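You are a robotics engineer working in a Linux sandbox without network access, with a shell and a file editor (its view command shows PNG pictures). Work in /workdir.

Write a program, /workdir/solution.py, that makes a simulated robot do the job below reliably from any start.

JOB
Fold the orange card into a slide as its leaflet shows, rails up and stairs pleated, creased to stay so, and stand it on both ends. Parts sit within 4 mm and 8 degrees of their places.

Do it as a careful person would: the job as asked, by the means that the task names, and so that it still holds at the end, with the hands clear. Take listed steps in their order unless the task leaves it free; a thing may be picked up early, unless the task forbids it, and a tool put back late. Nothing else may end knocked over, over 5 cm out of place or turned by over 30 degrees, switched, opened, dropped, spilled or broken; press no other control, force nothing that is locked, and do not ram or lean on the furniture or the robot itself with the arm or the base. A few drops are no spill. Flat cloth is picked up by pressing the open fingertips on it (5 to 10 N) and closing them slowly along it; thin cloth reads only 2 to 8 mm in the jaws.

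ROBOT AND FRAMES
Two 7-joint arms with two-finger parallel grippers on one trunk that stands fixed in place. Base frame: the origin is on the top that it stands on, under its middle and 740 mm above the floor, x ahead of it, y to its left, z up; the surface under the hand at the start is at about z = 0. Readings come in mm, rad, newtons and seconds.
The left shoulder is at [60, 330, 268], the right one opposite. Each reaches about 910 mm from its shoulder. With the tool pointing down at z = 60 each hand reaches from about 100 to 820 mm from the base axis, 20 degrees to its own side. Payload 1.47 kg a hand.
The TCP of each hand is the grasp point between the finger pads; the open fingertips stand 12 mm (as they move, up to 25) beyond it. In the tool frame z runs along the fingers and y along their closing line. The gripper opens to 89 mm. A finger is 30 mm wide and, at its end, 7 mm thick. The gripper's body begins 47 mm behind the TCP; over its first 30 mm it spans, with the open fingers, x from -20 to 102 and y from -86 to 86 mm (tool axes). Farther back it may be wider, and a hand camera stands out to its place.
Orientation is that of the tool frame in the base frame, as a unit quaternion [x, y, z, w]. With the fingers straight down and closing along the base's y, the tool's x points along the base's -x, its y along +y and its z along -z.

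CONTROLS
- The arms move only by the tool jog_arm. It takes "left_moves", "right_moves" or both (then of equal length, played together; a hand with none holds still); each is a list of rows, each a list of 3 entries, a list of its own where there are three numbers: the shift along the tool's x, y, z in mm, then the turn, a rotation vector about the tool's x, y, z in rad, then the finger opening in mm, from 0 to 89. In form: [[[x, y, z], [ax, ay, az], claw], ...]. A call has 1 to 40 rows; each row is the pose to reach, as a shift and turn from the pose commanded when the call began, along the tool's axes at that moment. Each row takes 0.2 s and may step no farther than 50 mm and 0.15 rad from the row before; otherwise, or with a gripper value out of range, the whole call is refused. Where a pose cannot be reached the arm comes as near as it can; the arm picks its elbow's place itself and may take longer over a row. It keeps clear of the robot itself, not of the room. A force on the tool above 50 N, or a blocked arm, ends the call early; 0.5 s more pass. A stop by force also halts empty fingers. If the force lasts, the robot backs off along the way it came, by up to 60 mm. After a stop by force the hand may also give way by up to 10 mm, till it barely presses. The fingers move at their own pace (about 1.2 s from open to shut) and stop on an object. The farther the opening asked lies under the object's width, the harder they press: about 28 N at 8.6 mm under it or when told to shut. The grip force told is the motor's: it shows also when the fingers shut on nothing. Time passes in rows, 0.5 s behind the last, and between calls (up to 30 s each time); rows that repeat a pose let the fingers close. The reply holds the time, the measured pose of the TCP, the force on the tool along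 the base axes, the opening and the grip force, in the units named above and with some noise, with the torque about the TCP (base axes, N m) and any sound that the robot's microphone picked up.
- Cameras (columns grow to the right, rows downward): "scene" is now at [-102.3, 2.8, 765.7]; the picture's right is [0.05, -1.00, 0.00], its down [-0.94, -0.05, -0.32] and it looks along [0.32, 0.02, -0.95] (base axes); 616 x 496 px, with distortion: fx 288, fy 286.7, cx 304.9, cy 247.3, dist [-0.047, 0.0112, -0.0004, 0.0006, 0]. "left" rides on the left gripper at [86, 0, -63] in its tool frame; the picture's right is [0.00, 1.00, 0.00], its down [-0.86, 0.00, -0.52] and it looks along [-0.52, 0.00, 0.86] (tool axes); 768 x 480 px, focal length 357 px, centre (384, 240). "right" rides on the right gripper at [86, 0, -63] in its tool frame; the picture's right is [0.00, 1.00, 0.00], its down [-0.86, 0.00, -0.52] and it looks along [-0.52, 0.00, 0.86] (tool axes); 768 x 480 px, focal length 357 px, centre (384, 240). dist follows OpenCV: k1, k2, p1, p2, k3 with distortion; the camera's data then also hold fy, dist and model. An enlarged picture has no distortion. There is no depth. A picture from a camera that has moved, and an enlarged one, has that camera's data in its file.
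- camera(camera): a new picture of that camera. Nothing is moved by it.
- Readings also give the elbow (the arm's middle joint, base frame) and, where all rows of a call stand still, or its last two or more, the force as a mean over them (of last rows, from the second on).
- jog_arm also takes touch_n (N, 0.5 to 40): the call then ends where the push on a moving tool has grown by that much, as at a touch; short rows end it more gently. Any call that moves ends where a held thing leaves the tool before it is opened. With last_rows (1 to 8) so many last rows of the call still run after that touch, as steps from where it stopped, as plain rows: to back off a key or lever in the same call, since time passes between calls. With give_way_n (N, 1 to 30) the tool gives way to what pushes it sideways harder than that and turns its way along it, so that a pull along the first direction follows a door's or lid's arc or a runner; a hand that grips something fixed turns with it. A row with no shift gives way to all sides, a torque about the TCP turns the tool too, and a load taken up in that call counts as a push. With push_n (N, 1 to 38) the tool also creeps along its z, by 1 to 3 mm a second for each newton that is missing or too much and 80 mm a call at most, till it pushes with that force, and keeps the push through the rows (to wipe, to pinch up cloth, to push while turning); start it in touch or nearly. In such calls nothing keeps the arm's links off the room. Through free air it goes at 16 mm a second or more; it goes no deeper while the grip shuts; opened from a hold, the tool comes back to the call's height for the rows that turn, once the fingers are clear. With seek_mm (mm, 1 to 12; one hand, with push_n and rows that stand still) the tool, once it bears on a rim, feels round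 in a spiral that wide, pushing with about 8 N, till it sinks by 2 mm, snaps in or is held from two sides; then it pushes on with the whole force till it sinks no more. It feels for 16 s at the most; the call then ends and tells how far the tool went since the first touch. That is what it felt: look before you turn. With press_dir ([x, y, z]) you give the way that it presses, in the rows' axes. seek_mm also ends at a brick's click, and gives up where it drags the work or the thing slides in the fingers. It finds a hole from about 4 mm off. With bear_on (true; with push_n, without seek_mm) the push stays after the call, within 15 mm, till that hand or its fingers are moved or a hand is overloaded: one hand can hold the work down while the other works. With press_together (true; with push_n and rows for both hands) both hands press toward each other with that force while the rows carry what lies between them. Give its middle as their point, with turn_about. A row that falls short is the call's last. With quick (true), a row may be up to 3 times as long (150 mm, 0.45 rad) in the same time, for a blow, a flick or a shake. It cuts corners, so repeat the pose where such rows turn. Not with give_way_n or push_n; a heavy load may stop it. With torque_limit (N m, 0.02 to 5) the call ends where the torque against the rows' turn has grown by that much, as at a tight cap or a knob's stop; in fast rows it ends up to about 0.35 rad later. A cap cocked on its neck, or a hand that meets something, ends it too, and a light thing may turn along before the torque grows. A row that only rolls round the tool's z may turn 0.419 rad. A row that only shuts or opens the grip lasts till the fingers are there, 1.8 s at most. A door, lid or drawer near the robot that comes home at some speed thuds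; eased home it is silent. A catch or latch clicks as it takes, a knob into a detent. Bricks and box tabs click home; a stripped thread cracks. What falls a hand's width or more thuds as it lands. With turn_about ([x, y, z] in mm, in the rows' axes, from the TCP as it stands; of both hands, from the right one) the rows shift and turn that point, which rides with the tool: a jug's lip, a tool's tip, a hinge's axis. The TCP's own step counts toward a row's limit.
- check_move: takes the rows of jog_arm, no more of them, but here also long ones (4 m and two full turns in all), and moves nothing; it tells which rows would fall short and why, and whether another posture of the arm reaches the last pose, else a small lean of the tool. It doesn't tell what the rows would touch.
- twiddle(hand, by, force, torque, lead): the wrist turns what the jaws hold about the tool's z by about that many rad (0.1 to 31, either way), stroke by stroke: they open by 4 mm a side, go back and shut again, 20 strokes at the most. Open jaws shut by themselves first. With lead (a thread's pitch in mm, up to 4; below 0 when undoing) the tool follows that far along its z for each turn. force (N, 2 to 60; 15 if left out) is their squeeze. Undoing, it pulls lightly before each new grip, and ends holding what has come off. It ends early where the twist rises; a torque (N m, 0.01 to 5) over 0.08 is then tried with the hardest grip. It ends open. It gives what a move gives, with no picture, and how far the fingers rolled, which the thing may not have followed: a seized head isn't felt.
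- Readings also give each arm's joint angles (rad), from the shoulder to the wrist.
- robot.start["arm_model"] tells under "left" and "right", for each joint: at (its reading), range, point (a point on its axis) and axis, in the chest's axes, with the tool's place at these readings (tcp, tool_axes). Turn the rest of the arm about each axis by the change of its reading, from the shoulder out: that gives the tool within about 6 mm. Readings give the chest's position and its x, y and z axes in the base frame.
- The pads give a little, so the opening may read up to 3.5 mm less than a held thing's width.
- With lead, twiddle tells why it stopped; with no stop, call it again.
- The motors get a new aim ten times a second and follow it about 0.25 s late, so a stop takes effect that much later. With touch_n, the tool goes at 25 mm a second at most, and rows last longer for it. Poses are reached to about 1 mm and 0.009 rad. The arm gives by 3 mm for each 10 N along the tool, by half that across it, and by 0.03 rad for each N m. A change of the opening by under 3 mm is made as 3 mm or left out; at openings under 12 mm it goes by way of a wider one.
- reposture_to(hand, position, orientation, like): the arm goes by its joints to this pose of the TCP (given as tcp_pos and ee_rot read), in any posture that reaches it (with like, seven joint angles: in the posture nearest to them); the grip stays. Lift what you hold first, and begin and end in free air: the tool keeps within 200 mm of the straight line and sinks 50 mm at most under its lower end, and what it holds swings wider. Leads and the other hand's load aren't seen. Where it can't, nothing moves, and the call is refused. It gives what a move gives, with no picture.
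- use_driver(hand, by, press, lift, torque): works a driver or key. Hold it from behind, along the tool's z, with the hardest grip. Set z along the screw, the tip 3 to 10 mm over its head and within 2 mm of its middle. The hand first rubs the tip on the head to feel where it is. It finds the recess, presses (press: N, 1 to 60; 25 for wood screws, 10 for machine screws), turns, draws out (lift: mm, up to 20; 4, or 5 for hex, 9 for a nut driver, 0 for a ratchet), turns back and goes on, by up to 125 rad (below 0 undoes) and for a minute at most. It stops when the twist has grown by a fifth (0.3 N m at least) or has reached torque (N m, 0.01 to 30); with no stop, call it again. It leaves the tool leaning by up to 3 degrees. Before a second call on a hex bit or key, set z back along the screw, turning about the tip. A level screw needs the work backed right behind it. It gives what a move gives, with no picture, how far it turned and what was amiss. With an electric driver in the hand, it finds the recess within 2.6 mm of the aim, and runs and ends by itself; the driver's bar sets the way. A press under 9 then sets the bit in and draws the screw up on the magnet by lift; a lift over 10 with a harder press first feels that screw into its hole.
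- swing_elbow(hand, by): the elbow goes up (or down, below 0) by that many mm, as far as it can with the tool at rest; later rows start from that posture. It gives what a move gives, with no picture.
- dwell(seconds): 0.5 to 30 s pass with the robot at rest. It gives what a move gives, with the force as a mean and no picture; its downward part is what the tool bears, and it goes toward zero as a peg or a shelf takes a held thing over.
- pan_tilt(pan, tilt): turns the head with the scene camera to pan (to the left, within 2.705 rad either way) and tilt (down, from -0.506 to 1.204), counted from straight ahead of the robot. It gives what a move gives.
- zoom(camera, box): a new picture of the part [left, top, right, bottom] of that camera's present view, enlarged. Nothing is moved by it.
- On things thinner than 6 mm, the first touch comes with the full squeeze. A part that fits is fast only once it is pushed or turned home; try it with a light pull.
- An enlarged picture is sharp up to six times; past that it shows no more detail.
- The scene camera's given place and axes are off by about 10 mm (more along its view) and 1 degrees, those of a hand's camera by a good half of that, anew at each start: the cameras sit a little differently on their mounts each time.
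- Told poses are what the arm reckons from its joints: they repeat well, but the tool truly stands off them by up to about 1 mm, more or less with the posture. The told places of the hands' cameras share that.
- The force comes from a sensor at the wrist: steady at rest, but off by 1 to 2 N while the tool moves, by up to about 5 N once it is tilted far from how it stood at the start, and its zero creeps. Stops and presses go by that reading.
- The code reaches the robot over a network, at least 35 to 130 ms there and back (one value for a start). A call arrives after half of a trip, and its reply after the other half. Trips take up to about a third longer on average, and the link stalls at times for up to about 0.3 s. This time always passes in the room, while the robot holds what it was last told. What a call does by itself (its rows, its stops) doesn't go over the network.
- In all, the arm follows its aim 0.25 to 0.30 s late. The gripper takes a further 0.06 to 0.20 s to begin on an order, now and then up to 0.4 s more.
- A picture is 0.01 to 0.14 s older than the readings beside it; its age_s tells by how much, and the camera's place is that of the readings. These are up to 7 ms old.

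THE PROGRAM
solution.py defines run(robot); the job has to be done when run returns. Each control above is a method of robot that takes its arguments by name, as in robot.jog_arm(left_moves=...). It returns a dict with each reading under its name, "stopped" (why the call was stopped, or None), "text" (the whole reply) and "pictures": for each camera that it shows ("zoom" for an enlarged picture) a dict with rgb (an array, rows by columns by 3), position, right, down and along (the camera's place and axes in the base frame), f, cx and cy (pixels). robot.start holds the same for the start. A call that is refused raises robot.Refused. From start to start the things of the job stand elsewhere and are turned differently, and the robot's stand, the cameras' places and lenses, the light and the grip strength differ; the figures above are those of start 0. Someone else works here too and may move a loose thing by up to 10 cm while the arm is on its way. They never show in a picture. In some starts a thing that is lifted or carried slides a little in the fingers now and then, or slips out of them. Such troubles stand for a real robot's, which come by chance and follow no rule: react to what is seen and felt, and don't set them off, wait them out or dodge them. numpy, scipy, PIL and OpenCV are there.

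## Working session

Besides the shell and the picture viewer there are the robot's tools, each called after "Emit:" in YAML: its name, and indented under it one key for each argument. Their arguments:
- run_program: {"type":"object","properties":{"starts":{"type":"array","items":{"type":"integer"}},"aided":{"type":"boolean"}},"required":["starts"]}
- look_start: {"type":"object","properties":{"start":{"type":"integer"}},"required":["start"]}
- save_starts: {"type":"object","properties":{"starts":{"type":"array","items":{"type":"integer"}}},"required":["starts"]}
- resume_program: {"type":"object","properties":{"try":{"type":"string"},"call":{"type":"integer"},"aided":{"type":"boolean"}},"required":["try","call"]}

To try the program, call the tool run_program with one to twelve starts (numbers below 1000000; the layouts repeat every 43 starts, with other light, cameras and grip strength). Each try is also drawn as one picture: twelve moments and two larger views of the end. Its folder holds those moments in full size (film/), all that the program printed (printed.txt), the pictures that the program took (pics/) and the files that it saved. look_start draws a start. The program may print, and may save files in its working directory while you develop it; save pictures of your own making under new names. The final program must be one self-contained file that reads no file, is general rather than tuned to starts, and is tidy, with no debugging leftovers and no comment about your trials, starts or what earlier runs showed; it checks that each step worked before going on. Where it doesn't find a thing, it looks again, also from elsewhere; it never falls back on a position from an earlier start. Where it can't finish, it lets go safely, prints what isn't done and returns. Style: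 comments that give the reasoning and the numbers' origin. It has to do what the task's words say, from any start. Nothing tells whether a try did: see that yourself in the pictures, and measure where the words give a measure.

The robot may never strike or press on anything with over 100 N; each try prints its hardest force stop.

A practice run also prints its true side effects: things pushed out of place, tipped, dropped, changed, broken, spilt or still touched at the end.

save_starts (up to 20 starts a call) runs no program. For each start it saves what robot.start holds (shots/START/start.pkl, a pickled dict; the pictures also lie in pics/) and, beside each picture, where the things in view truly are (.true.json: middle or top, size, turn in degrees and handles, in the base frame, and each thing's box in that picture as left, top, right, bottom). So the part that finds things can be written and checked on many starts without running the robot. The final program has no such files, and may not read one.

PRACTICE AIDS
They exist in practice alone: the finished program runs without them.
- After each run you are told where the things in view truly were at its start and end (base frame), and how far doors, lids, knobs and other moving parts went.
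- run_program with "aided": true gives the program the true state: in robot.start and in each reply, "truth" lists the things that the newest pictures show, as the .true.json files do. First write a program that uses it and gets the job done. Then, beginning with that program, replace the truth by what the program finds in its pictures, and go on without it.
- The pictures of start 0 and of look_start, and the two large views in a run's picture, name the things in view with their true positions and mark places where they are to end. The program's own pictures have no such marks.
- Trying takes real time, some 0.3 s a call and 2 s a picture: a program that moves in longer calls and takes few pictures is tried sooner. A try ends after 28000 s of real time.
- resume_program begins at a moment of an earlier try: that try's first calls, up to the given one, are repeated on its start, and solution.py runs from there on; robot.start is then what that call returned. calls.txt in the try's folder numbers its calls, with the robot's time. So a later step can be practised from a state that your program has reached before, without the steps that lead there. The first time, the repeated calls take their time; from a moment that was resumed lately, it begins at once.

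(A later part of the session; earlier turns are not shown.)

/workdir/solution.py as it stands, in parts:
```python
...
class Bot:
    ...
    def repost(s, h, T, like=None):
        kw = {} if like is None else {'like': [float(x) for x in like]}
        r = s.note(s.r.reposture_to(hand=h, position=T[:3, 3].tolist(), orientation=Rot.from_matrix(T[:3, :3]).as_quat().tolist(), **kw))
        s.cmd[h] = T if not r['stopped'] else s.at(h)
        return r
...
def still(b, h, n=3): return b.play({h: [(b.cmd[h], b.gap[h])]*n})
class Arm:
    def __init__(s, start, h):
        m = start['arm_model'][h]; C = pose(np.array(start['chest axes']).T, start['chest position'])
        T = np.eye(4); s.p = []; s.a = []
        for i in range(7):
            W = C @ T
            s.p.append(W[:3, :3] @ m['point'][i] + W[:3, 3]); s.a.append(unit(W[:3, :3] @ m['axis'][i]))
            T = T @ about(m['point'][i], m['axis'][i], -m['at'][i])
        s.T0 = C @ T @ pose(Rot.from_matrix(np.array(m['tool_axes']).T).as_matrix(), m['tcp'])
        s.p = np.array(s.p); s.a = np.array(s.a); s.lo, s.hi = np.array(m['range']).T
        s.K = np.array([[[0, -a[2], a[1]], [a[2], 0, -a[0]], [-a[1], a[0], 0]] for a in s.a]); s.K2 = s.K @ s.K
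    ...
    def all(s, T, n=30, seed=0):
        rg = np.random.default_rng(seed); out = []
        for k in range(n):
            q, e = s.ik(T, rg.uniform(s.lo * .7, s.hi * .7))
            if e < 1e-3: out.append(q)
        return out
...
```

View /tmp/m.png

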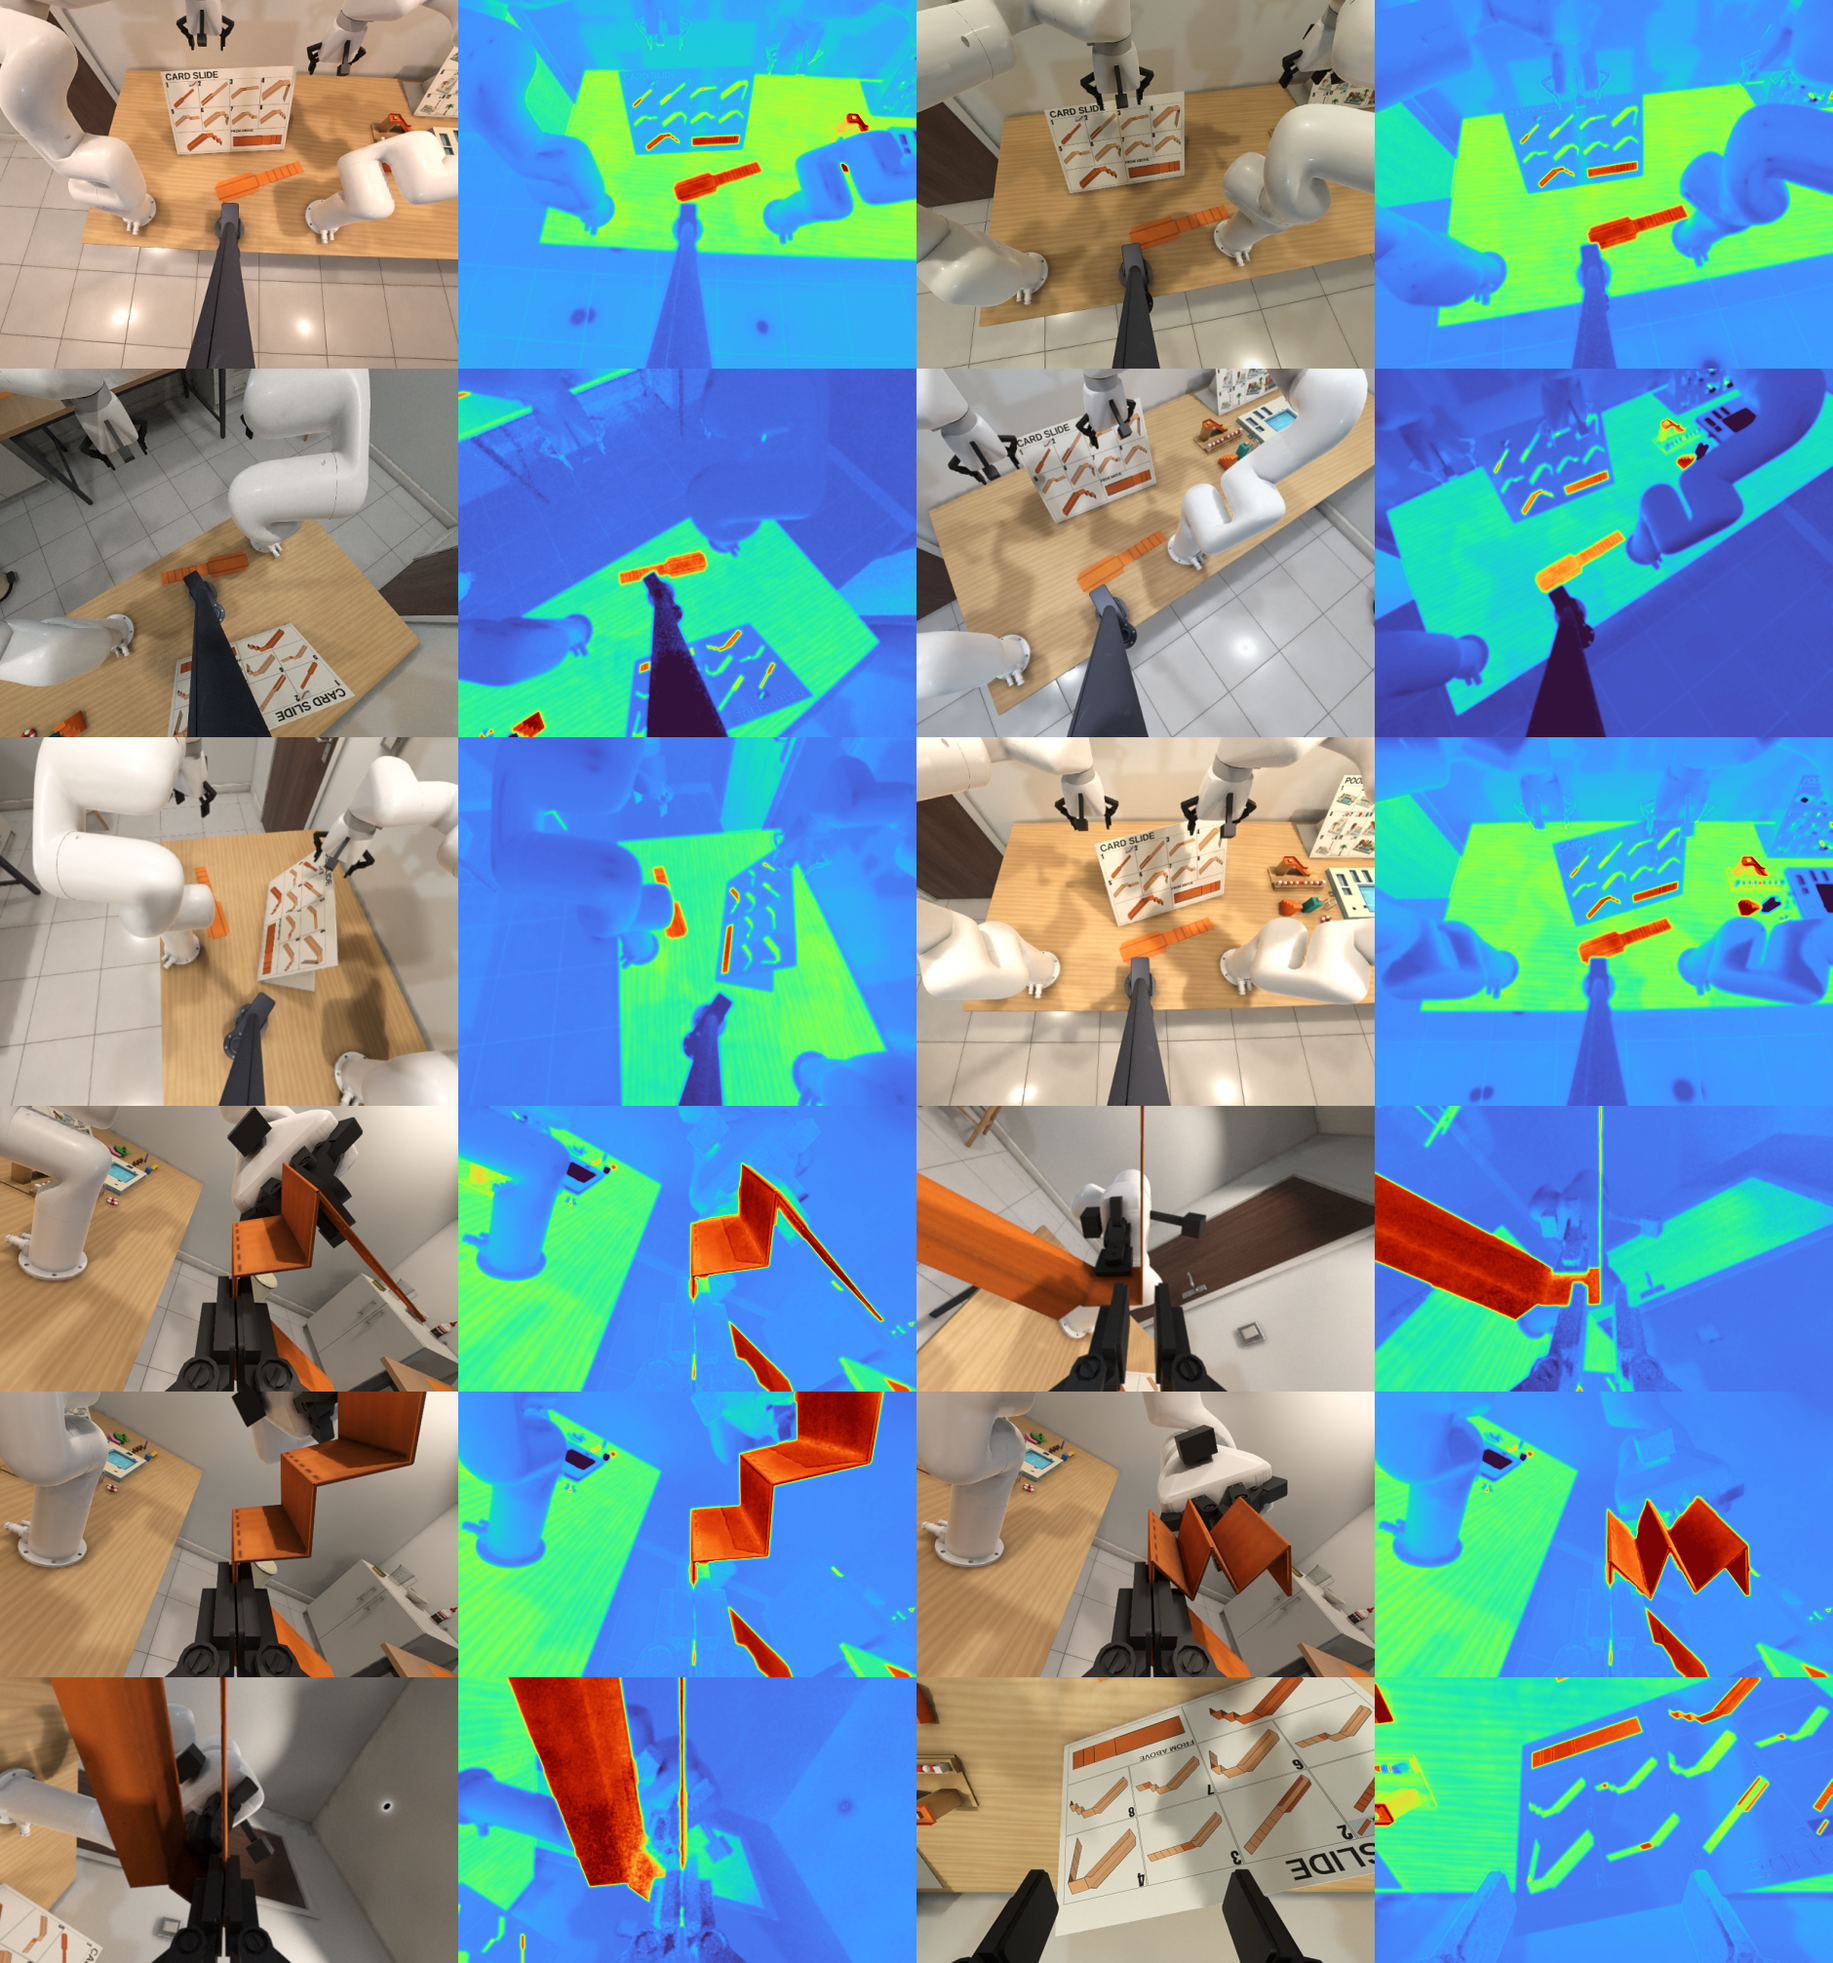

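```bash
mkdir -p /workdir/src && cd /workdir/src && cat > a_geom.py <<'E'
"""Fold the orange card into a slide and stand it on the table.

The flat card cannot be pinched off the table, so one hand shoves it until the chute's foot juts over the
table's open edge, where the first hand takes it by its faces. It is folded in the air, in the leaflet's
order: the second hand raises both rails and bends the platform, keeps hold of the platform while the first
hand pleats the stairs, and stands the slide on a free spot. Before and after each step a model of the card
is fitted to the pictures.

Lengths are in mm, fold angles in degrees, all other angles in rad. Poses are 4 x 4 matrices.
"""
import itertools

import cv2
import numpy as np
from scipy import ndimage
from scipy.spatial.transform import Rotation

SIDES = ('left', 'right')
X, Y, Z = np.eye(3)


class Trouble(Exception):
    """A step did not work out."""


# ------------------------------------------------------------------------------------------------ poses

def unit(v):
    v = np.asarray(v, float)
    return v / np.linalg.norm(v, axis=-1, keepdims=True)


def pose(rot=np.eye(3), at=(0, 0, 0)):
    rot, at = np.asarray(rot, float), np.asarray(at, float)
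    out = np.zeros(np.broadcast_shapes(rot.shape[:-2], at.shape[:-1]) + (4, 4))
    out[..., :3, :3], out[..., :3, 3], out[..., 3, 3] = rot, at, 1
    return out


def shift(x=0., y=0., z=0.):
    return pose(at=np.stack(np.broadcast_arrays(x, y, z), -1))


def turn(axis, angle, through=(0, 0, 0)):
    """A turn by angle (a number or an array of them) about the line along axis through a point."""
    vectors = np.multiply.outer(angle, unit(axis))
    rot = Rotation.from_rotvec(vectors.reshape(-1, 3)).as_matrix().reshape(vectors.shape + (3,))
    return pose(rot, through - rot @ np.asarray(through, float))


def twist(v):
    """The pose made of a shift v[:3] and a rotation vector v[3:]."""
    return pose(Rotation.from_rotvec(v[3:]).as_matrix(), v[:3])


def rotvec(frame):
    return Rotation.from_matrix(frame[:3, :3]).as_rotvec()


def inv(frame):
    rot = np.swapaxes(frame[..., :3, :3], -1, -2)
    return pose(rot, -(rot @ frame[..., :3, 3:])[..., 0])


def apply(frame, points):
    return points @ np.swapaxes(frame[..., :3, :3], -1, -2) + frame[..., None, :3, 3]


def apart(a, b):
    """Distance and angle between two poses."""
    step = inv(a) @ b
    return np.linalg.norm(step[:3, 3]), np.linalg.norm(rotvec(step))


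def route(poses, mm=30., rad=.12):
    """Straight legs through the poses, cut into short steps; the first pose is left out."""
    steps = []
    for a, b in zip(poses, poses[1:]):
        far, wide = apart(a, b)
        count = int(max(1, np.ceil(far / mm), np.ceil(wide / rad)))
        spin = rotvec(inv(a) @ b)
        for s in np.arange(1, count + 1) / count:
            steps.append(shift(*(s * (b - a)[:3, 3])) @ a @ twist(np.r_[0, 0, 0, s * spin]))
    return steps


def on_table(x, y, yaw, z=0.):
    return shift(x, y, z) @ turn(Z, yaw)


def heading(frame):
    return np.arctan2(frame[..., 1, 0], frame[..., 0, 0])


def wrap(angle):
    return (angle + np.pi) % (2 * np.pi) - np.pi


def at_height(frame, z):
    return shift(z=z - frame[..., 2, 3]) @ frame


E
cat > b_card.py <<'E'
# ------------------------------------------------------------------------------------------------- card
# The card's frame lies in its mid-plane: x runs from the chute's foot to the stairs' foot and z stands on
# the printed face. Sizes were measured in enlarged pictures. A fold counts positive towards the printed face.

THICK, HALF, RAIL = 1.8, 24., 17.                # thickness, half the strip's width, a rail's height
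CUTS = (0., 160., 204., 232., 260., 288., 316., 344.)     # the chute's foot, six creases, the stairs' foot
TREAD = 28.
# Panel 0 is the chute, 1 the platform, 2 to 6 the stairs, 7 and 8 the rails at +y and -y. Fold i turns panel i + 1.
PANELS = [np.array([[a, -HALF, 0], [b, -HALF, 0], [b, HALF, 0], [a, HALF, 0]]) for a, b in zip(CUTS, CUTS[1:])]
PANELS += [np.array([[3, s * HALF, 0], [156, s * HALF, 0], [149, s * (HALF + RAIL), 0], [15, s * (HALF + RAIL), 0]])[::s]
           for s in (1, -1)]
CREASES = [((x, 0, 0), -Y) for x in CUTS[1:-1]] + [((0, s * HALF, 0), s * X) for s in (1, -1)]
RAIL_FOLD = {1: 6, -1: 7}
CHUTE, PLATFORM = 0, 1
FOLD_NAMES = ('platform', 'top riser', 'upper tread', 'middle riser', 'lower tread', 'bottom riser',
              'one rail', 'other rail')
LEAFLET = np.array([-42., -94., 94., -94., 94., -94., 92., 92.])        # the finished slide's folds
FLAT = np.zeros(8)
# CARRIES[i, p] tells whether fold i moves panel p while the chute stands still.
CARRIES = np.array([[i < p < 7 if i < 6 else p == i + 1 for p in range(9)] for i in range(8)], float)


def panel_frames(folds, anchor=CHUTE):
    """For each panel the pose that takes it from the flat card to the folded one; the anchor stays put."""
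    frames = [np.eye(4)]
    for i, (point, axis) in enumerate(CREASES):
        frames.append(frames[i if i < 6 else 0] @ turn(axis, np.radians(folds[i]), point))
    return inv(frames[anchor]) @ np.array(frames)


def rim_points(step):
    """Points along every panel's rim: panel, place, direction of the rim and outward direction."""
    rows = []
    for index, corners in enumerate(PANELS):
        for a, b in zip(corners, np.roll(corners, -1, 0)):
            count = max(1, round(np.linalg.norm(b - a) / step))
            along = unit(b - a)
            rows += [(index, a + (b - a) * (k + .5) / count, along, np.cross(along, Z)) for k in range(count)]
    return [np.array(column) for column in zip(*rows)]


def card_balls(folds, anchor=CHUTE):
    """Balls (x, y, z, radius) that stand for the card when a way is checked."""
    panel, place, _, _ = rim_points(45.)
    points = apply(panel_frames(folds, anchor)[panel], place[:, None])[:, 0]
    return np.c_[points, np.full(len(points), 10.)]


def moved(frame, balls):
    return np.c_[apply(frame, balls[:, :3]), balls[:, 3]]


E
cat > c_arm.py <<'E'
# --------------------------------------------------------------------------------------- arms and hands

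def tip(gap):
    """How far the fingertips stand beyond the TCP: they swing on 55 mm links (12 mm open, 24.5 mm shut)."""
    return np.sqrt(55 ** 2 - (gap / 2 - 9) ** 2) - 29.9


def fingers_at(point, along, camera, gap=THICK):
    """The tool's pose with the fingertips at point, the fingers along along and the camera towards camera."""
    return pose(np.c_[camera, np.cross(along, camera), along], point - tip(gap) * np.asarray(along))


FINGER_BALLS = 8


def hand_balls(gap):
    """Balls in the tool's frame that cover the gripper as pictures show it; the fingers' come first."""
    y, z = gap / 2, tip(gap)
    pairs = [(-8, y + 4, z - 6, 7), (8, y + 4, z - 6, 7), (0, y + 7, z - 22, 15), (0, y + 13, z - 46, 16),
             (0, 42 + .28 * gap, -62, 20), (0, 22, -80, 33), (0, 20, -120, 37)]
    return np.array([(x, s * y, z, r) for x, y, z, r in pairs for s in (1, -1)]
                    + [(94, 0, -77, 29), (60, 0, -105, 22), (-45, 0, -98, 26), (0, 0, -165, 44)])


# Balls on the links: (joint that carries it, x, y, z, radius), from the shoulder with all joints at zero.
LINK_BALLS = np.array([(1, 0, 50, 0, 55), (1, 0, -50, 0, 55), (1, 0, 0, 90, 68), (1, 0, 0, 160, 55), (2, 15, 0, 225, 55),
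                       (3, 52, 45, 293, 55), (3, 52, -45, 293, 55), (3, 0, 0, 370, 60), (3, -25, 0, 440, 50),
                       (4, -25, 0, 505, 50), (4, -25, 0, 570, 55), (4, -25, 38, 635, 45), (4, -25, -38, 635, 45),
                       (5, -101, 0, 625, 45), (5, -101, 0, 670, 45)])
UPPER_ARM, WRIST = 5, 11        # so many balls make the upper arm; from this one on they make the wrist
JOINT_ROOM = .08                # kept free at both ends of each joint's range


class Arm:
    """Kinematics of one arm from robot.start, for many postures at once."""

    def __init__(self, start, side):
        model = start['arm_model'][side]
        frame = pose(np.transpose(start['chest axes']), start['chest position'])
        points, axes = [], []
        for point, axis, reading in zip(model['point'], model['axis'], model['at']):
            points.append(apply(frame, np.array([point]))[0])
            axes.append(unit(frame[:3, :3] @ axis))
            frame = frame @ turn(axis, -reading, point)
        self.points, self.axes = np.array(points), np.array(axes)
        self.zero = frame @ pose(Rotation.from_matrix(np.transpose(model['tool_axes'])).as_matrix(), model['tcp'])
        self.low, self.high = np.transpose(model['range'])
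        self.shoulder = self.points[1]
        self.cross = np.array([np.cross(np.eye(3), axis) for axis in self.axes])

    def links(self, q):
        q = np.asarray(q)[..., None, None]
        rot = np.eye(3) + np.sin(q) * self.cross + (1 - np.cos(q)) * (self.cross @ self.cross)
        frames = pose(rot, self.points - (rot @ self.points[:, :, None])[..., 0])
        for i in range(1, 7):
            frames[..., i, :, :] = frames[..., i - 1, :, :] @ frames[..., i, :, :]
        return frames

    def tool(self, q):
        return self.links(q)[..., 6, :, :] @ self.zero

    def solve(self, goal, q, rounds):
        """Least-motion steps from q towards goal, as jog_arm takes them. Gives the postures and the miss in mm."""
        for count in range(rounds + 1):
            frames = self.links(q)
            tool = frames[..., 6, :, :] @ self.zero
            spin = np.cross(tool[..., :3, :3], goal[..., :3, :3], axis=-2).sum(-1) / 2
            error = np.concatenate([(goal - tool)[..., :3, 3] / 300, spin], -1)     # 300 mm weigh as much as 1 rad
            if count == rounds:
                flipped = (tool[..., :3, :3] * goal[..., :3, :3]).sum((-1, -2)) < 1
                return q, 300 * (np.linalg.norm(error, axis=-1) + flipped)
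            axes = (frames[..., :3, :3] @ self.axes[:, :, None])[..., 0]
            levers = tool[..., None, :3, 3] - apply(frames, self.points[:, None])[..., 0, :]
            rates = np.concatenate([np.cross(axes, levers) / 300, axes], -1)
            damping = (1e-4 + .05 * (error ** 2).sum(-1))[..., None, None] * np.eye(6)
            step = (rates @ np.linalg.solve(np.swapaxes(rates, -1, -2) @ rates + damping, error[..., None]))[..., 0]
            q = np.clip(q + step / np.maximum(1, abs(step).max(-1, keepdims=True) / .4), self.low, self.high)

    def track(self, q, path):
        """The postures (path's steps, starts, 7) in which the tool follows path from each of q, and how much
        room is left to the joints' ends; that is negative where it cannot follow, or only by a sudden swing."""
        postures, room = [], np.full(len(q), np.inf)
        for goal in path:
            new, miss = self.solve(goal, q, 3)
            room = np.minimum(room, np.minimum(new - self.low, self.high - new).min(-1) - JOINT_ROOM)
            room[(miss > 1) | (abs(new - q).max(-1) > .5)] = -1
            postures.append(q := new)
        return np.array(postures), room

    def balls(self, q, carried):
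        """Centres and radii of the balls on the links, followed by those that ride on the tool."""
        frames = self.links(q)
        own = apply(frames[..., LINK_BALLS[:, 0], :, :], (LINK_BALLS[:, 1:4] + self.shoulder)[:, None])[..., 0, :]
        riding = apply(frames[..., 6, :, :] @ self.zero, carried[:, :3])
        return np.concatenate([own, riding], -2), np.r_[LINK_BALLS[:, 4], carried[:, 3]]


def ball_gaps(centres, radii, others, other_radii):
    """The smallest gap between two sets of balls."""
    squares = ((centres ** 2).sum(-1)[..., None] + (others ** 2).sum(-1)[..., None, :]
               - 2 * centres @ np.swapaxes(others, -1, -2))
    return (np.sqrt(np.maximum(squares, 0)) - radii[:, None] - other_radii).min((-1, -2))


E
cat > d_room.py <<'E'
# ------------------------------------------------------------------------------------------------- room

CELL = 4.
GRID = np.stack(np.meshgrid(np.arange(-800, 800, CELL), np.arange(-900, 900, CELL), [0.], indexing='ij'), -1)[:, :, 0]
CLUTTER = 280.          # the tallest thing on the table is the leaflet, 265 mm
HOVER = 340.            # a hand that points down clears it with its TCP this high
SPACE = 8.              # spacing of the table of distances
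# The robot's own stand as upright solids: two points of the middle line, radius, foot and top.
STAND = [((0, 0), (0, 0), 48, 0, 50), ((0, 0), (0, 0), 30, 0, 90), ((-85, 0), (52, 0), 28, 83, 102)]
STAND += [((-.113 * (z - 70), 0),) * 2 + (24, z, z + 60) for z in range(100, 700, 60)]      # the leaning mast
STAND += [((-110, 0), (-70, 0), 60, 690, 850)]                                              # the head
for _y in (330, -330):                                            # each arm's flange, column and plugs
    STAND += [((60, _y), (60, _y), 64, 0, 12), ((60, _y), (60, _y), 54, 0, 230), ((60, _y), (-10, _y), 26, 15, 75)]


def cell_of(points):
    return (points[..., :2] - GRID[0, 0, :2]) / CELL


def stand_balls():
    """Balls that roughly fill the stand, to tell what it hides from a camera."""
    return np.array([(*(a + s * np.subtract(b, a)), z, r) for a, b, r, foot, top in STAND[:-7] + STAND[-6:]
                     for s in np.linspace(0, 1, 1 + int(np.linalg.norm(np.subtract(b, a)) / 20))
                     for z in np.arange(foot + 8, top, 20)])


class Room:
    """Where the table is bare, where it ends, and how far any point is from all that must not be touched."""

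    def __init__(self):
        # Cells that the stand always hides count as bare; all others only once they were seen so.
        self.bare = np.linalg.norm(GRID, axis=-1) < 130
        for y in (330, -330):
            self.bare |= np.linalg.norm(GRID - (60, y, 0), axis=-1) < 110
        self.wood = np.zeros_like(self.bare)

    def add(self, view, footprint=None):
        """Takes over what the view shows. footprint marks the cells that the card covers."""
        warmth, seen = view.from_above()
        level = view.wood_level()
        # Wood lies within 0.2 of its level; floor, leaflet and robot lie about 0.5 under it, orange things 0.8 over.
        wood = ndimage.binary_opening(seen & (warmth > level - .2), iterations=2)
        # The leaflet's drawings, the door and far furniture are as warm, but do not hang together with the table.
        hidden_or_wood = wood | (~seen & self.bare)
        labels, _ = ndimage.label(hidden_or_wood)
        wood &= labels == np.bincount(labels[wood], minlength=1).argmax()
        bare = wood & (warmth < level + .4)
        if footprint is not None:
            bare |= ndimage.binary_dilation(footprint, iterations=3)
        self.wood |= wood
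        self.bare = np.where(seen, bare, self.bare)

    def measure(self):
        """Finds the table's edges and tabulates the distances."""
        if self.wood.sum() * CELL ** 2 < 300 ** 2:
            raise Trouble('the table is not to be seen')
        # The robot is mounted at the table's open side, so that is the nearest edge; the wall is at the opposite one.
        hull = cv2.convexHull(GRID[self.wood][:, :2].astype(np.float32))[:, 0]
        angles = np.radians(np.arange(0, 360, .2))
        normals = np.c_[np.cos(angles), np.sin(angles)]
        extent = (hull @ normals.T).max(0)
        self.outward, self.edge = np.r_[normals[extent.argmin()], 0], extent.min()
        self.wall = (hull @ -self.outward[:2]).max()

        blocked = ndimage.binary_opening(~self.bare & (self.beyond_edge(GRID) < -12), iterations=2)
        step = round(SPACE / CELL)
        plan = GRID[::step, ::step, None, :2].astype(np.float32)
        z = np.arange(-120, 1000, SPACE, dtype=np.float32)
        sideways = (CELL * ndimage.distance_transform_edt(~blocked))[::step, ::step, None].astype(np.float32)
        field = np.hypot(sideways, np.maximum(z - CLUTTER, 0))
        field = np.minimum(field, np.maximum(self.wall + plan @ self.outward[:2], 0).astype(np.float32))
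        for a, b, radius, foot, top in STAND:
            line = np.subtract(b, a)
            along = np.clip((plan - a) @ line / max(line @ line, 1), 0, 1)
            sideways = np.linalg.norm(plan - a - along[..., None] * line, axis=-1).astype(np.float32) - radius
            field = np.minimum(field, np.hypot(np.maximum(sideways, 0), np.maximum(0, np.maximum(foot - z, z - top))))
        self.field, self.corner = field, np.r_[GRID[0, 0, :2], z[0]]

    def beyond_edge(self, points):
        return points @ self.outward - self.edge

    def to_things(self, points):
        """Distance to the things on the table, the wall and the robot's stand."""
        index = ((points - self.corner) / SPACE).reshape(-1, 3).T
        return ndimage.map_coordinates(self.field, index, order=1, mode='nearest').reshape(points.shape[:-1])

    def to_table(self, points):
        return np.hypot(np.maximum(self.beyond_edge(points), 0), np.maximum(points[..., 2], 0))


E
cat > e_view.py <<'E'
# ----------------------------------------------------------------------------------------------- seeing

class Camera:
    """How a camera truly sits on its mount, as far as the pictures so far tell."""

    def __init__(self, mm, degrees):
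        self.offset = np.zeros(6)
        self.cover = np.diag(np.repeat([mm, np.radians(degrees)], 3) ** 2)


class View:
    """One picture without distortion, with the balls that may hide things in it and the hands' poses."""

    def __init__(self, picture, camera, balls, hands):
        self.camera, self.balls, self.hands = camera, balls, hands
        self.told = pose(np.c_[picture['right'], picture['down'], picture['along']], picture['position'])
        self.focal = np.array([picture['f'], picture.get('fy') or picture['f']])
        self.centre = np.array([picture['cx'], picture['cy']]) - .5
        rgb = picture['rgb']
        if picture.get('dist') is not None:
            matrix = np.vstack([np.c_[np.diag(self.focal), self.centre], Z])
            rgb = cv2.undistort(rgb, matrix, np.array(picture['dist'], float))
        self.rgb = cv2.GaussianBlur(rgb.astype(np.float32), (0, 0), .7)
        # Red over blue does not change in shadow: about 0.2 for grey, 0.7 for the wood and 1.5 for the card.
        self.warmth = np.log((self.rgb[..., 0] + 6) / (self.rgb[..., 2] + 6))

    @property
    def frame(self):
        return self.told @ twist(self.camera.offset)

    def project(self, points, frame=None):
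        local = apply(inv(self.frame if frame is None else frame), points)
        return self.centre + self.focal * local[..., :2] / np.maximum(local[..., 2:], 1e-3)

    def inside(self, pixels, border=2):
        return ((pixels > border) & (pixels < np.array(self.warmth.shape[::-1]) - 1 - border)).all(-1)

    def hidden(self, points, slack):
        """Whether a ball of the robot, grown by slack, stands between the camera and each point."""
        eye = self.frame[:3, 3]
        far = np.linalg.norm(points - eye, axis=-1)
        rays, out = (points - eye) / far[..., None], np.zeros(far.shape, bool)
        for *centre, radius in self.balls:
            offset = centre - eye
            if offset @ offset > (radius + slack + 10) ** 2:            # else it is the camera's own housing
                along = rays @ offset
                out |= (along > 0) & (along < far) & (offset @ offset - along ** 2 < (radius + slack) ** 2)
        return out

    @staticmethod
    def sample(image, pixels):
        pixels = np.clip(pixels, -10, 10000).astype(np.float32)
        return cv2.remap(image, pixels[..., 0], pixels[..., 1], cv2.INTER_LINEAR, borderMode=cv2.BORDER_REPLICATE)

    def from_above(self):
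        """The warmth of each cell of the table's plane, and whether the camera sees that cell."""
        pixels = self.project(GRID)
        seen = self.inside(pixels, 4)
        seen[seen] = ~self.hidden(GRID[seen], 12)
        return self.sample(self.warmth, pixels), seen

    def wood_level(self):
        """The commonest warmth in the range that wood has under any of the lamps."""
        counts, edges = np.histogram(self.warmth, 35, (.42, 1.12))
        return edges[ndimage.uniform_filter1d(counts, 5, mode='constant').argmax()] + .01


def flat_outline(frame):
    """The cells that the flat card covers."""
    mask = np.zeros(GRID.shape[:2], np.uint8)
    for corners in PANELS:
        cv2.fillConvexPoly(mask, np.int32(16 * cell_of(apply(frame, corners))[:, ::-1]), 1, shift=4)
    return mask > 0


def find_flat_card(view):
    """Slides the flat card's outline over the table at every heading. Gives the best pose and its score (up to 1)."""
    warmth, seen = view.from_above()
    orange = (seen & (warmth > view.wood_level() + .4)).astype(np.float32)
    other = seen - orange
    middle, half = np.round(cell_of(np.zeros(3))).astype(int), 50
    best = (-1., None)
    for yaw in np.radians(np.arange(0, 360, 3)):
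        frame = turn(Z, yaw) @ shift(-CUTS[-1] / 2, 0, THICK / 2)
        inner = flat_outline(frame)[middle[0] - half:middle[0] + half + 1, middle[1] - half:middle[1] + half + 1]
        ring = ndimage.binary_dilation(inner, iterations=4) & ~inner
        score = (cv2.filter2D(orange, -1, inner - ring.astype(np.float32))
                 - cv2.filter2D(other, -1, inner.astype(np.float32))) / inner.sum()
        cell = np.unravel_index(score.argmax(), score.shape)
        best = max(best, (score[cell], shift(*GRID[cell]) @ frame), key=lambda entry: entry[0])
    return best[1], best[0]


E
cat > f_rig.py <<'E'
# ----------------------------------------------------------------------------------------------- moving

MARGIN = 12.            # the least clearance of a planned way; it covers the cameras' error


class Hand:
    def __init__(self, start, side):
        self.side, self.sign, self.arm = side, 1 if side == 'left' else -1, Arm(start, side)
        self.load = np.zeros((0, 4))        # balls of what it holds, in the tool's frame

    def read(self, reply):
        key = self.side + '_'
        self.at = pose(Rotation.from_quat(reply[key + 'ee_rot']).as_matrix(), reply[key + 'tcp_pos'])
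        self.q = np.array(reply[key + 'joint angles'])
        self.force = np.array(reply[key + 'ft_force'])
        self.opening = reply[key + 'finger_gap']

    def balls(self):
        return np.column_stack(self.arm.balls(self.q, hand_balls(self.opening)))


class Rig:
    """The robot's controls in terms of poses, with ways that keep clear of the room."""

    def __init__(self, robot):
        self.robot, self.room = robot, Room()
        self.hands = [Hand(robot.start, side) for side in SIDES]
        # The errors of the cameras' told places are those of the robot's description.
        self.cameras = {'scene': Camera(12, 1.), 'left': Camera(6, .6), 'right': Camera(6, .6)}
        self.random = np.random.default_rng(0)
        self.note(robot.start)
        for hand in self.hands:
            hand.aim, hand.gap = hand.at, min(89., hand.opening)

    def other(self, hand):
        return self.hands[hand is self.hands[0]]

    def note(self, reply):
        for hand in self.hands:
            hand.read(reply)
            if reply.get('stopped'):        # after a stop both arms go on from where they are
                hand.aim = hand.at
        return (reply.get('stopped') or '').split('\n')[0]

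    def play(self, hand, poses, gap=None, **options):
        """Plays one row a pose. Gives why it was stopped, or ''."""
        hand.gap = hand.gap if gap is None else float(gap)
        for first in range(0, len(poses), 40):
            batch = poses[first:first + 40]
            steps = [inv(hand.aim) @ goal for goal in batch]
            rows = [[step[:3, 3].tolist(), rotvec(step).tolist(), hand.gap] for step in steps]
            hand.aim = batch[-1]
            stopped = self.note(self.robot.jog_arm(**{hand.side + '_moves': rows}, **options))
            if stopped:
                return stopped
        return ''

    def go(self, hand, *poses, mm=30., rad=.12, gap=None):
        """Goes straight through the poses and makes sure that the hand got there."""
        stopped = self.play(hand, route([hand.aim, *poses], mm, rad) + [poses[-1]], gap)
        far, wide = apart(hand.at, poses[-1])
        if stopped or far > 5 or wide > .05:
            hand.aim = hand.at
            raise Trouble(f'the {hand.side} hand did not get through: {stopped or f"{far:.0f} mm, {wide:.2f} rad short"}')

    def grip(self, hand, gap):
        # A row that only works the fingers lasts till they are there; the second lets them settle.
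        self.play(hand, [hand.aim] * 2, gap)

    def wait(self, seconds):
        self.note(self.robot.dwell(seconds=seconds))

    def settle(self):
        """With both hands free of each other, takes their measured poses as the base of the next rows."""
        self.wait(.5)
        for hand in self.hands:
            hand.aim = hand.at

    def view(self, name):
        picture = self.robot.camera(camera=name)['pictures'][name]
        balls = np.vstack([stand_balls()] + [hand.balls() for hand in self.hands])
        return View(picture, self.cameras[name], balls, {hand: hand.at for hand in self.hands})

    def clearance(self, hand, q, gap, load=None, company=True):
        """The least distance of arm, hand and load from room and robot in each posture of q.

        Fingers and load are meant to meet the table. The other arm counts as it stands, if company is true."""
        own = hand_balls(gap)
        centres, radii = hand.arm.balls(q, np.vstack([own, hand.load if load is None else load]))
        links = len(LINK_BALLS)
        solid = np.r_[UPPER_ARM:links, links + FINGER_BALLS:links + len(own)]
        least = (self.room.to_things(centres[..., 3:, :]) - radii[3:]).min(-1)
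        least = np.minimum(least, (self.room.to_table(centres[..., solid, :]) - radii[solid]).min(-1))
        least = np.minimum(least, ball_gaps(centres[..., WRIST:, :], radii[WRIST:],
                                            centres[..., :UPPER_ARM, :], radii[:UPPER_ARM]))
        mate = self.other(hand)
        others = np.vstack([mate.balls(), moved(mate.at, mate.load)]) if company else mate.balls()[:2]
        return np.minimum(least, ball_gaps(centres, radii, others[:, :3], others[:, 3]))

    def postures(self, hand, poses, gap, load=None, company=False, seeds=24):
        """Postures at the first pose from which the hand can jog through the rest, as (worth, posture), best first."""
        arm = hand.arm
        q = np.vstack([hand.q, self.random.uniform(.8 * arm.low, .8 * arm.high, (seeds, 7))])
        q, miss = arm.solve(poses[0], q, 30)
        q = q[miss < .5]
        if not len(q):
            return []
        ways, room = arm.track(q, [poses[0]] + route(poses, 40, .15))
        ways, room = ways[:, room > 0], room[room > 0]
        if not len(room):
            return []
        clear = self.clearance(hand, ways, gap, load, company).min(0)
        # Clearance counts up to 40 mm and the joints' room up to 0.3 rad; beyond that, a near posture is better.
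        worth = np.minimum(clear, 40) + 60 * np.minimum(room, .3) - 1.5 * abs(ways[0] - hand.q).sum(-1)
        return [(worth[i], ways[0, i]) for i in np.argsort(-worth) if clear[i] > MARGIN / 2]

    def joint_way(self, hand, goal):
        """Postures that lead to goal on straight lines of the joints, clear of everything."""
        arm = hand.arm
        ends = self.clearance(hand, np.array([hand.q, goal]), hand.gap)
        needed = min(2 * MARGIN, ends.min() - 3)

        def free(a, b):
            a, b = np.broadcast_arrays(a, b)
            good = np.ones(len(a), bool)
            # A coarse pass weeds out most ways cheaply; the fine one looks every 0.05 rad.
            for count in (8, int(abs(b - a).max() / .05) + 2):
                if good.any():
                    q = a[good] + np.linspace(0, 1, count)[:, None, None] * (b - a)[good]
                    good[good] = self.clearance(hand, q, hand.gap).min(0) > needed
            return good

        start, goal = hand.q[None], goal[None]
        if free(start, goal)[0]:
            return [goal[0]]
        for spread in (.4, .8, 1.2, 1.8):
            share = self.random.uniform(0, 1, (200, 1))
            via = start + share * (goal - start) + self.random.normal(0, spread, (200, 7))
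            via = np.clip(via, arm.low + .2, arm.high - .2)
            outward, inward = via[free(start, via)], via[free(via, goal)]
            pairs = np.array(list(itertools.product(outward[:40], inward[:40]))).reshape(-1, 2, 7)
            length = (np.linalg.norm(pairs[:, 0] - start, axis=1) + np.linalg.norm(pairs[:, 1] - pairs[:, 0], axis=1)
                      + np.linalg.norm(goal - pairs[:, 1], axis=1))
            pairs = pairs[np.argsort(length)[:150]]
            for a, b in pairs[free(pairs[:, 0], pairs[:, 1])] if len(pairs) else []:
                return [a, b, goal[0]]
        return None

    def travel(self, hand, goals):
        """Takes the arm by its joints to the first of the postures to which there is a way."""
        for goal in goals:
            way = self.joint_way(hand, goal)
            if way is None:
                continue
            try:
                for a, b in zip([hand.q] + way, way):
                    # In pieces of 0.9 rad the tool keeps near a straight line, as reposture_to demands.
                    for q in np.linspace(a, b, int(np.ceil(abs(b - a).max() / .9 - .01)) + 1)[1:]:
                        self.repose(hand, q)
                return
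            except self.robot.Refused:
                continue
        raise Trouble(f'the {hand.side} arm finds no clear way')

    def repose(self, hand, q):
        goal = hand.arm.tool(q)
        stopped = self.note(self.robot.reposture_to(
            hand=hand.side, position=goal[:3, 3].tolist(), like=q.tolist(),
            orientation=Rotation.from_matrix(goal[:3, :3]).as_quat().tolist()))
        if stopped:
            raise Trouble(f'the {hand.side} arm was stopped on its way: {stopped}')
        hand.aim = goal

    def reach(self, hand, poses, gap):
        """Brings the hand to the first pose, in a posture from which it can jog through the rest."""
        options = self.postures(hand, poses, gap, seeds=80)
        self.travel(hand, [q for _, q in options[:6]])
        self.go(hand, poses[0])

    def park(self, hand):
        """Upper arm upright, hand hanging 330 mm out and 500 mm up: clear of the table and of the head's view."""
        outward = np.radians([20, 0, 45, -20, -40])
        q = np.tile([0, -.15, 0, 1.45, 0, 1.6, np.clip(hand.q[6], -2.5, 2.5)], (len(outward), 1))
        q[:, 0] = hand.sign * outward * hand.arm.axes[0, 2]
        clear = self.clearance(hand, q, hand.gap)
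        self.travel(hand, q[np.argsort(-np.minimum(clear, 50), kind='stable')])


E
cat > ../dev/s1.py <<'E'
import pickle
def run(robot):
    rig=Rig(robot); out={'start':{k:v for k,v in robot.start.items() if k!='pictures'}}
    def shot(tag,name='scene'):
        r=robot.camera(camera=name); out[tag]=(r['pictures'][name],r.get('truth'),{k:v for k,v in rig.last.items() if k.startswith(SIDES)})
        balls = np.vstack([stand_balls()] + [hand.balls() for hand in rig.hands])
        return View(r['pictures'][name], rig.cameras[name], balls, {})
    old=rig.note
    def note(r): rig.last=r; return old(r)
    rig.note=note
    for h in rig.hands:
        if h.at[2,3]<HOVER+20: rig.go(h,at_height(h.aim,HOVER+20))
    for pan in (1.4,-1.4,0):
        rig.note(robot.pan_tilt(pan=pan,tilt=1.2)); rig.room.add(shot('pre%g'%pan))
    rig.room.measure(); r=rig.room; print('edge',r.outward.round(3),r.edge,r.wall)
    for h in rig.hands:
        print('clear',rig.clearance(h,h.q,h.gap)); rig.park(h); print(h.q,h.at[:3,3],rig.last['time_s'])
    for pan in (1.4,-1.4,0):
        rig.note(robot.pan_tilt(pan=pan,tilt=1.2)); shot('park%g'%pan)
    pickle.dump(out,open('survey.pkl','wb'))
E
cat > ../dev/mk2.sh <<'E'
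#!/bin/bash
cd /workdir; cat src/[a-z]_*.py "$@" > solution.py; python3 -m py_compile solution.py && echo built $(wc -l < solution.py)
E
chmod +x ../dev/mk2.sh; cd ..; dev/mk2.sh dev/s1.py; cat > /tmp/t.py <<'E'
import pickle,time,sys; sys.path.insert(0,'/workdir')
from solution import *
st=pickle.load(open('/workdir/shots/30/start.pkl','rb'))
class R: start=st
rig=Rig(R); t=time.time()
for h in rig.hands: print(apart(h.arm.tool(h.q),h.at))
v=View(st['pictures']['scene'],rig.cameras['scene'],np.vstack([stand_balls()]+[h.balls() for h in rig.hands]),{})
rig.room.add(v); print(time.time()-t); rig.room.measure(); print(time.time()-t); r=rig.room; print(r.outward,r.edge,r.wall,v.wood_level())
print(find_flat_card(v),time.time()-t)
for h in rig.hands:
    q=np.array([0,-.15,0,1.45,0,1.6,0]); print(h.arm.tool(q).round(2), rig.clearance(h,np.array([h.q,q]),89))
E
python3 /tmp/t.py
```

```text
built 649
(np.float64(0.5263353734393686), np.float64(0.0025936100745616274))
(np.float64(0.06502107432836775), np.float64(0.0006800123248973331))
0.0476384162902832
0.607630729675293
[ 0.38751559 -0.92186315  0.        ] 128.73387098652822 364.4341275612804 0.59
(array([[  0.62932039,  -0.77714596,   0.        , 163.75689274],
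       [  0.77714596,   0.62932039,   0.        , 278.33089463],
       [  0.        ,   0.        ,   1.        ,   0.9       ],
       [  0.        ,   0.        ,   0.        ,   1.        ]]), np.float64(0.19541029207232266)) 1.7644286155700684
[[ 9.7000e-01 -0.0000e+00  2.4000e-01  5.1032e+02]
 [-0.0000e+00 -1.0000e+00 -0.0000e+00  3.2988e+02]
 [ 2.4000e-01  0.0000e+00 -9.7000e-01  5.1062e+02]
 [ 0.0000e+00  0.0000e+00  0.0000e+00  1.0000e+00]] [-20.          -9.95859909]
[[ 9.7000e-01 -0.0000e+00  2.4000e-01  5.1013e+02]
 [-0.0000e+00 -1.0000e+00 -0.0000e+00 -3.3024e+02]
 [ 2.4000e-01  0.0000e+00 -9.7000e-01  5.1063e+02]
 [ 0.0000e+00  0.0000e+00  0.0000e+00  1.0000e+00]] [-12.12967801 141.30337524]
```

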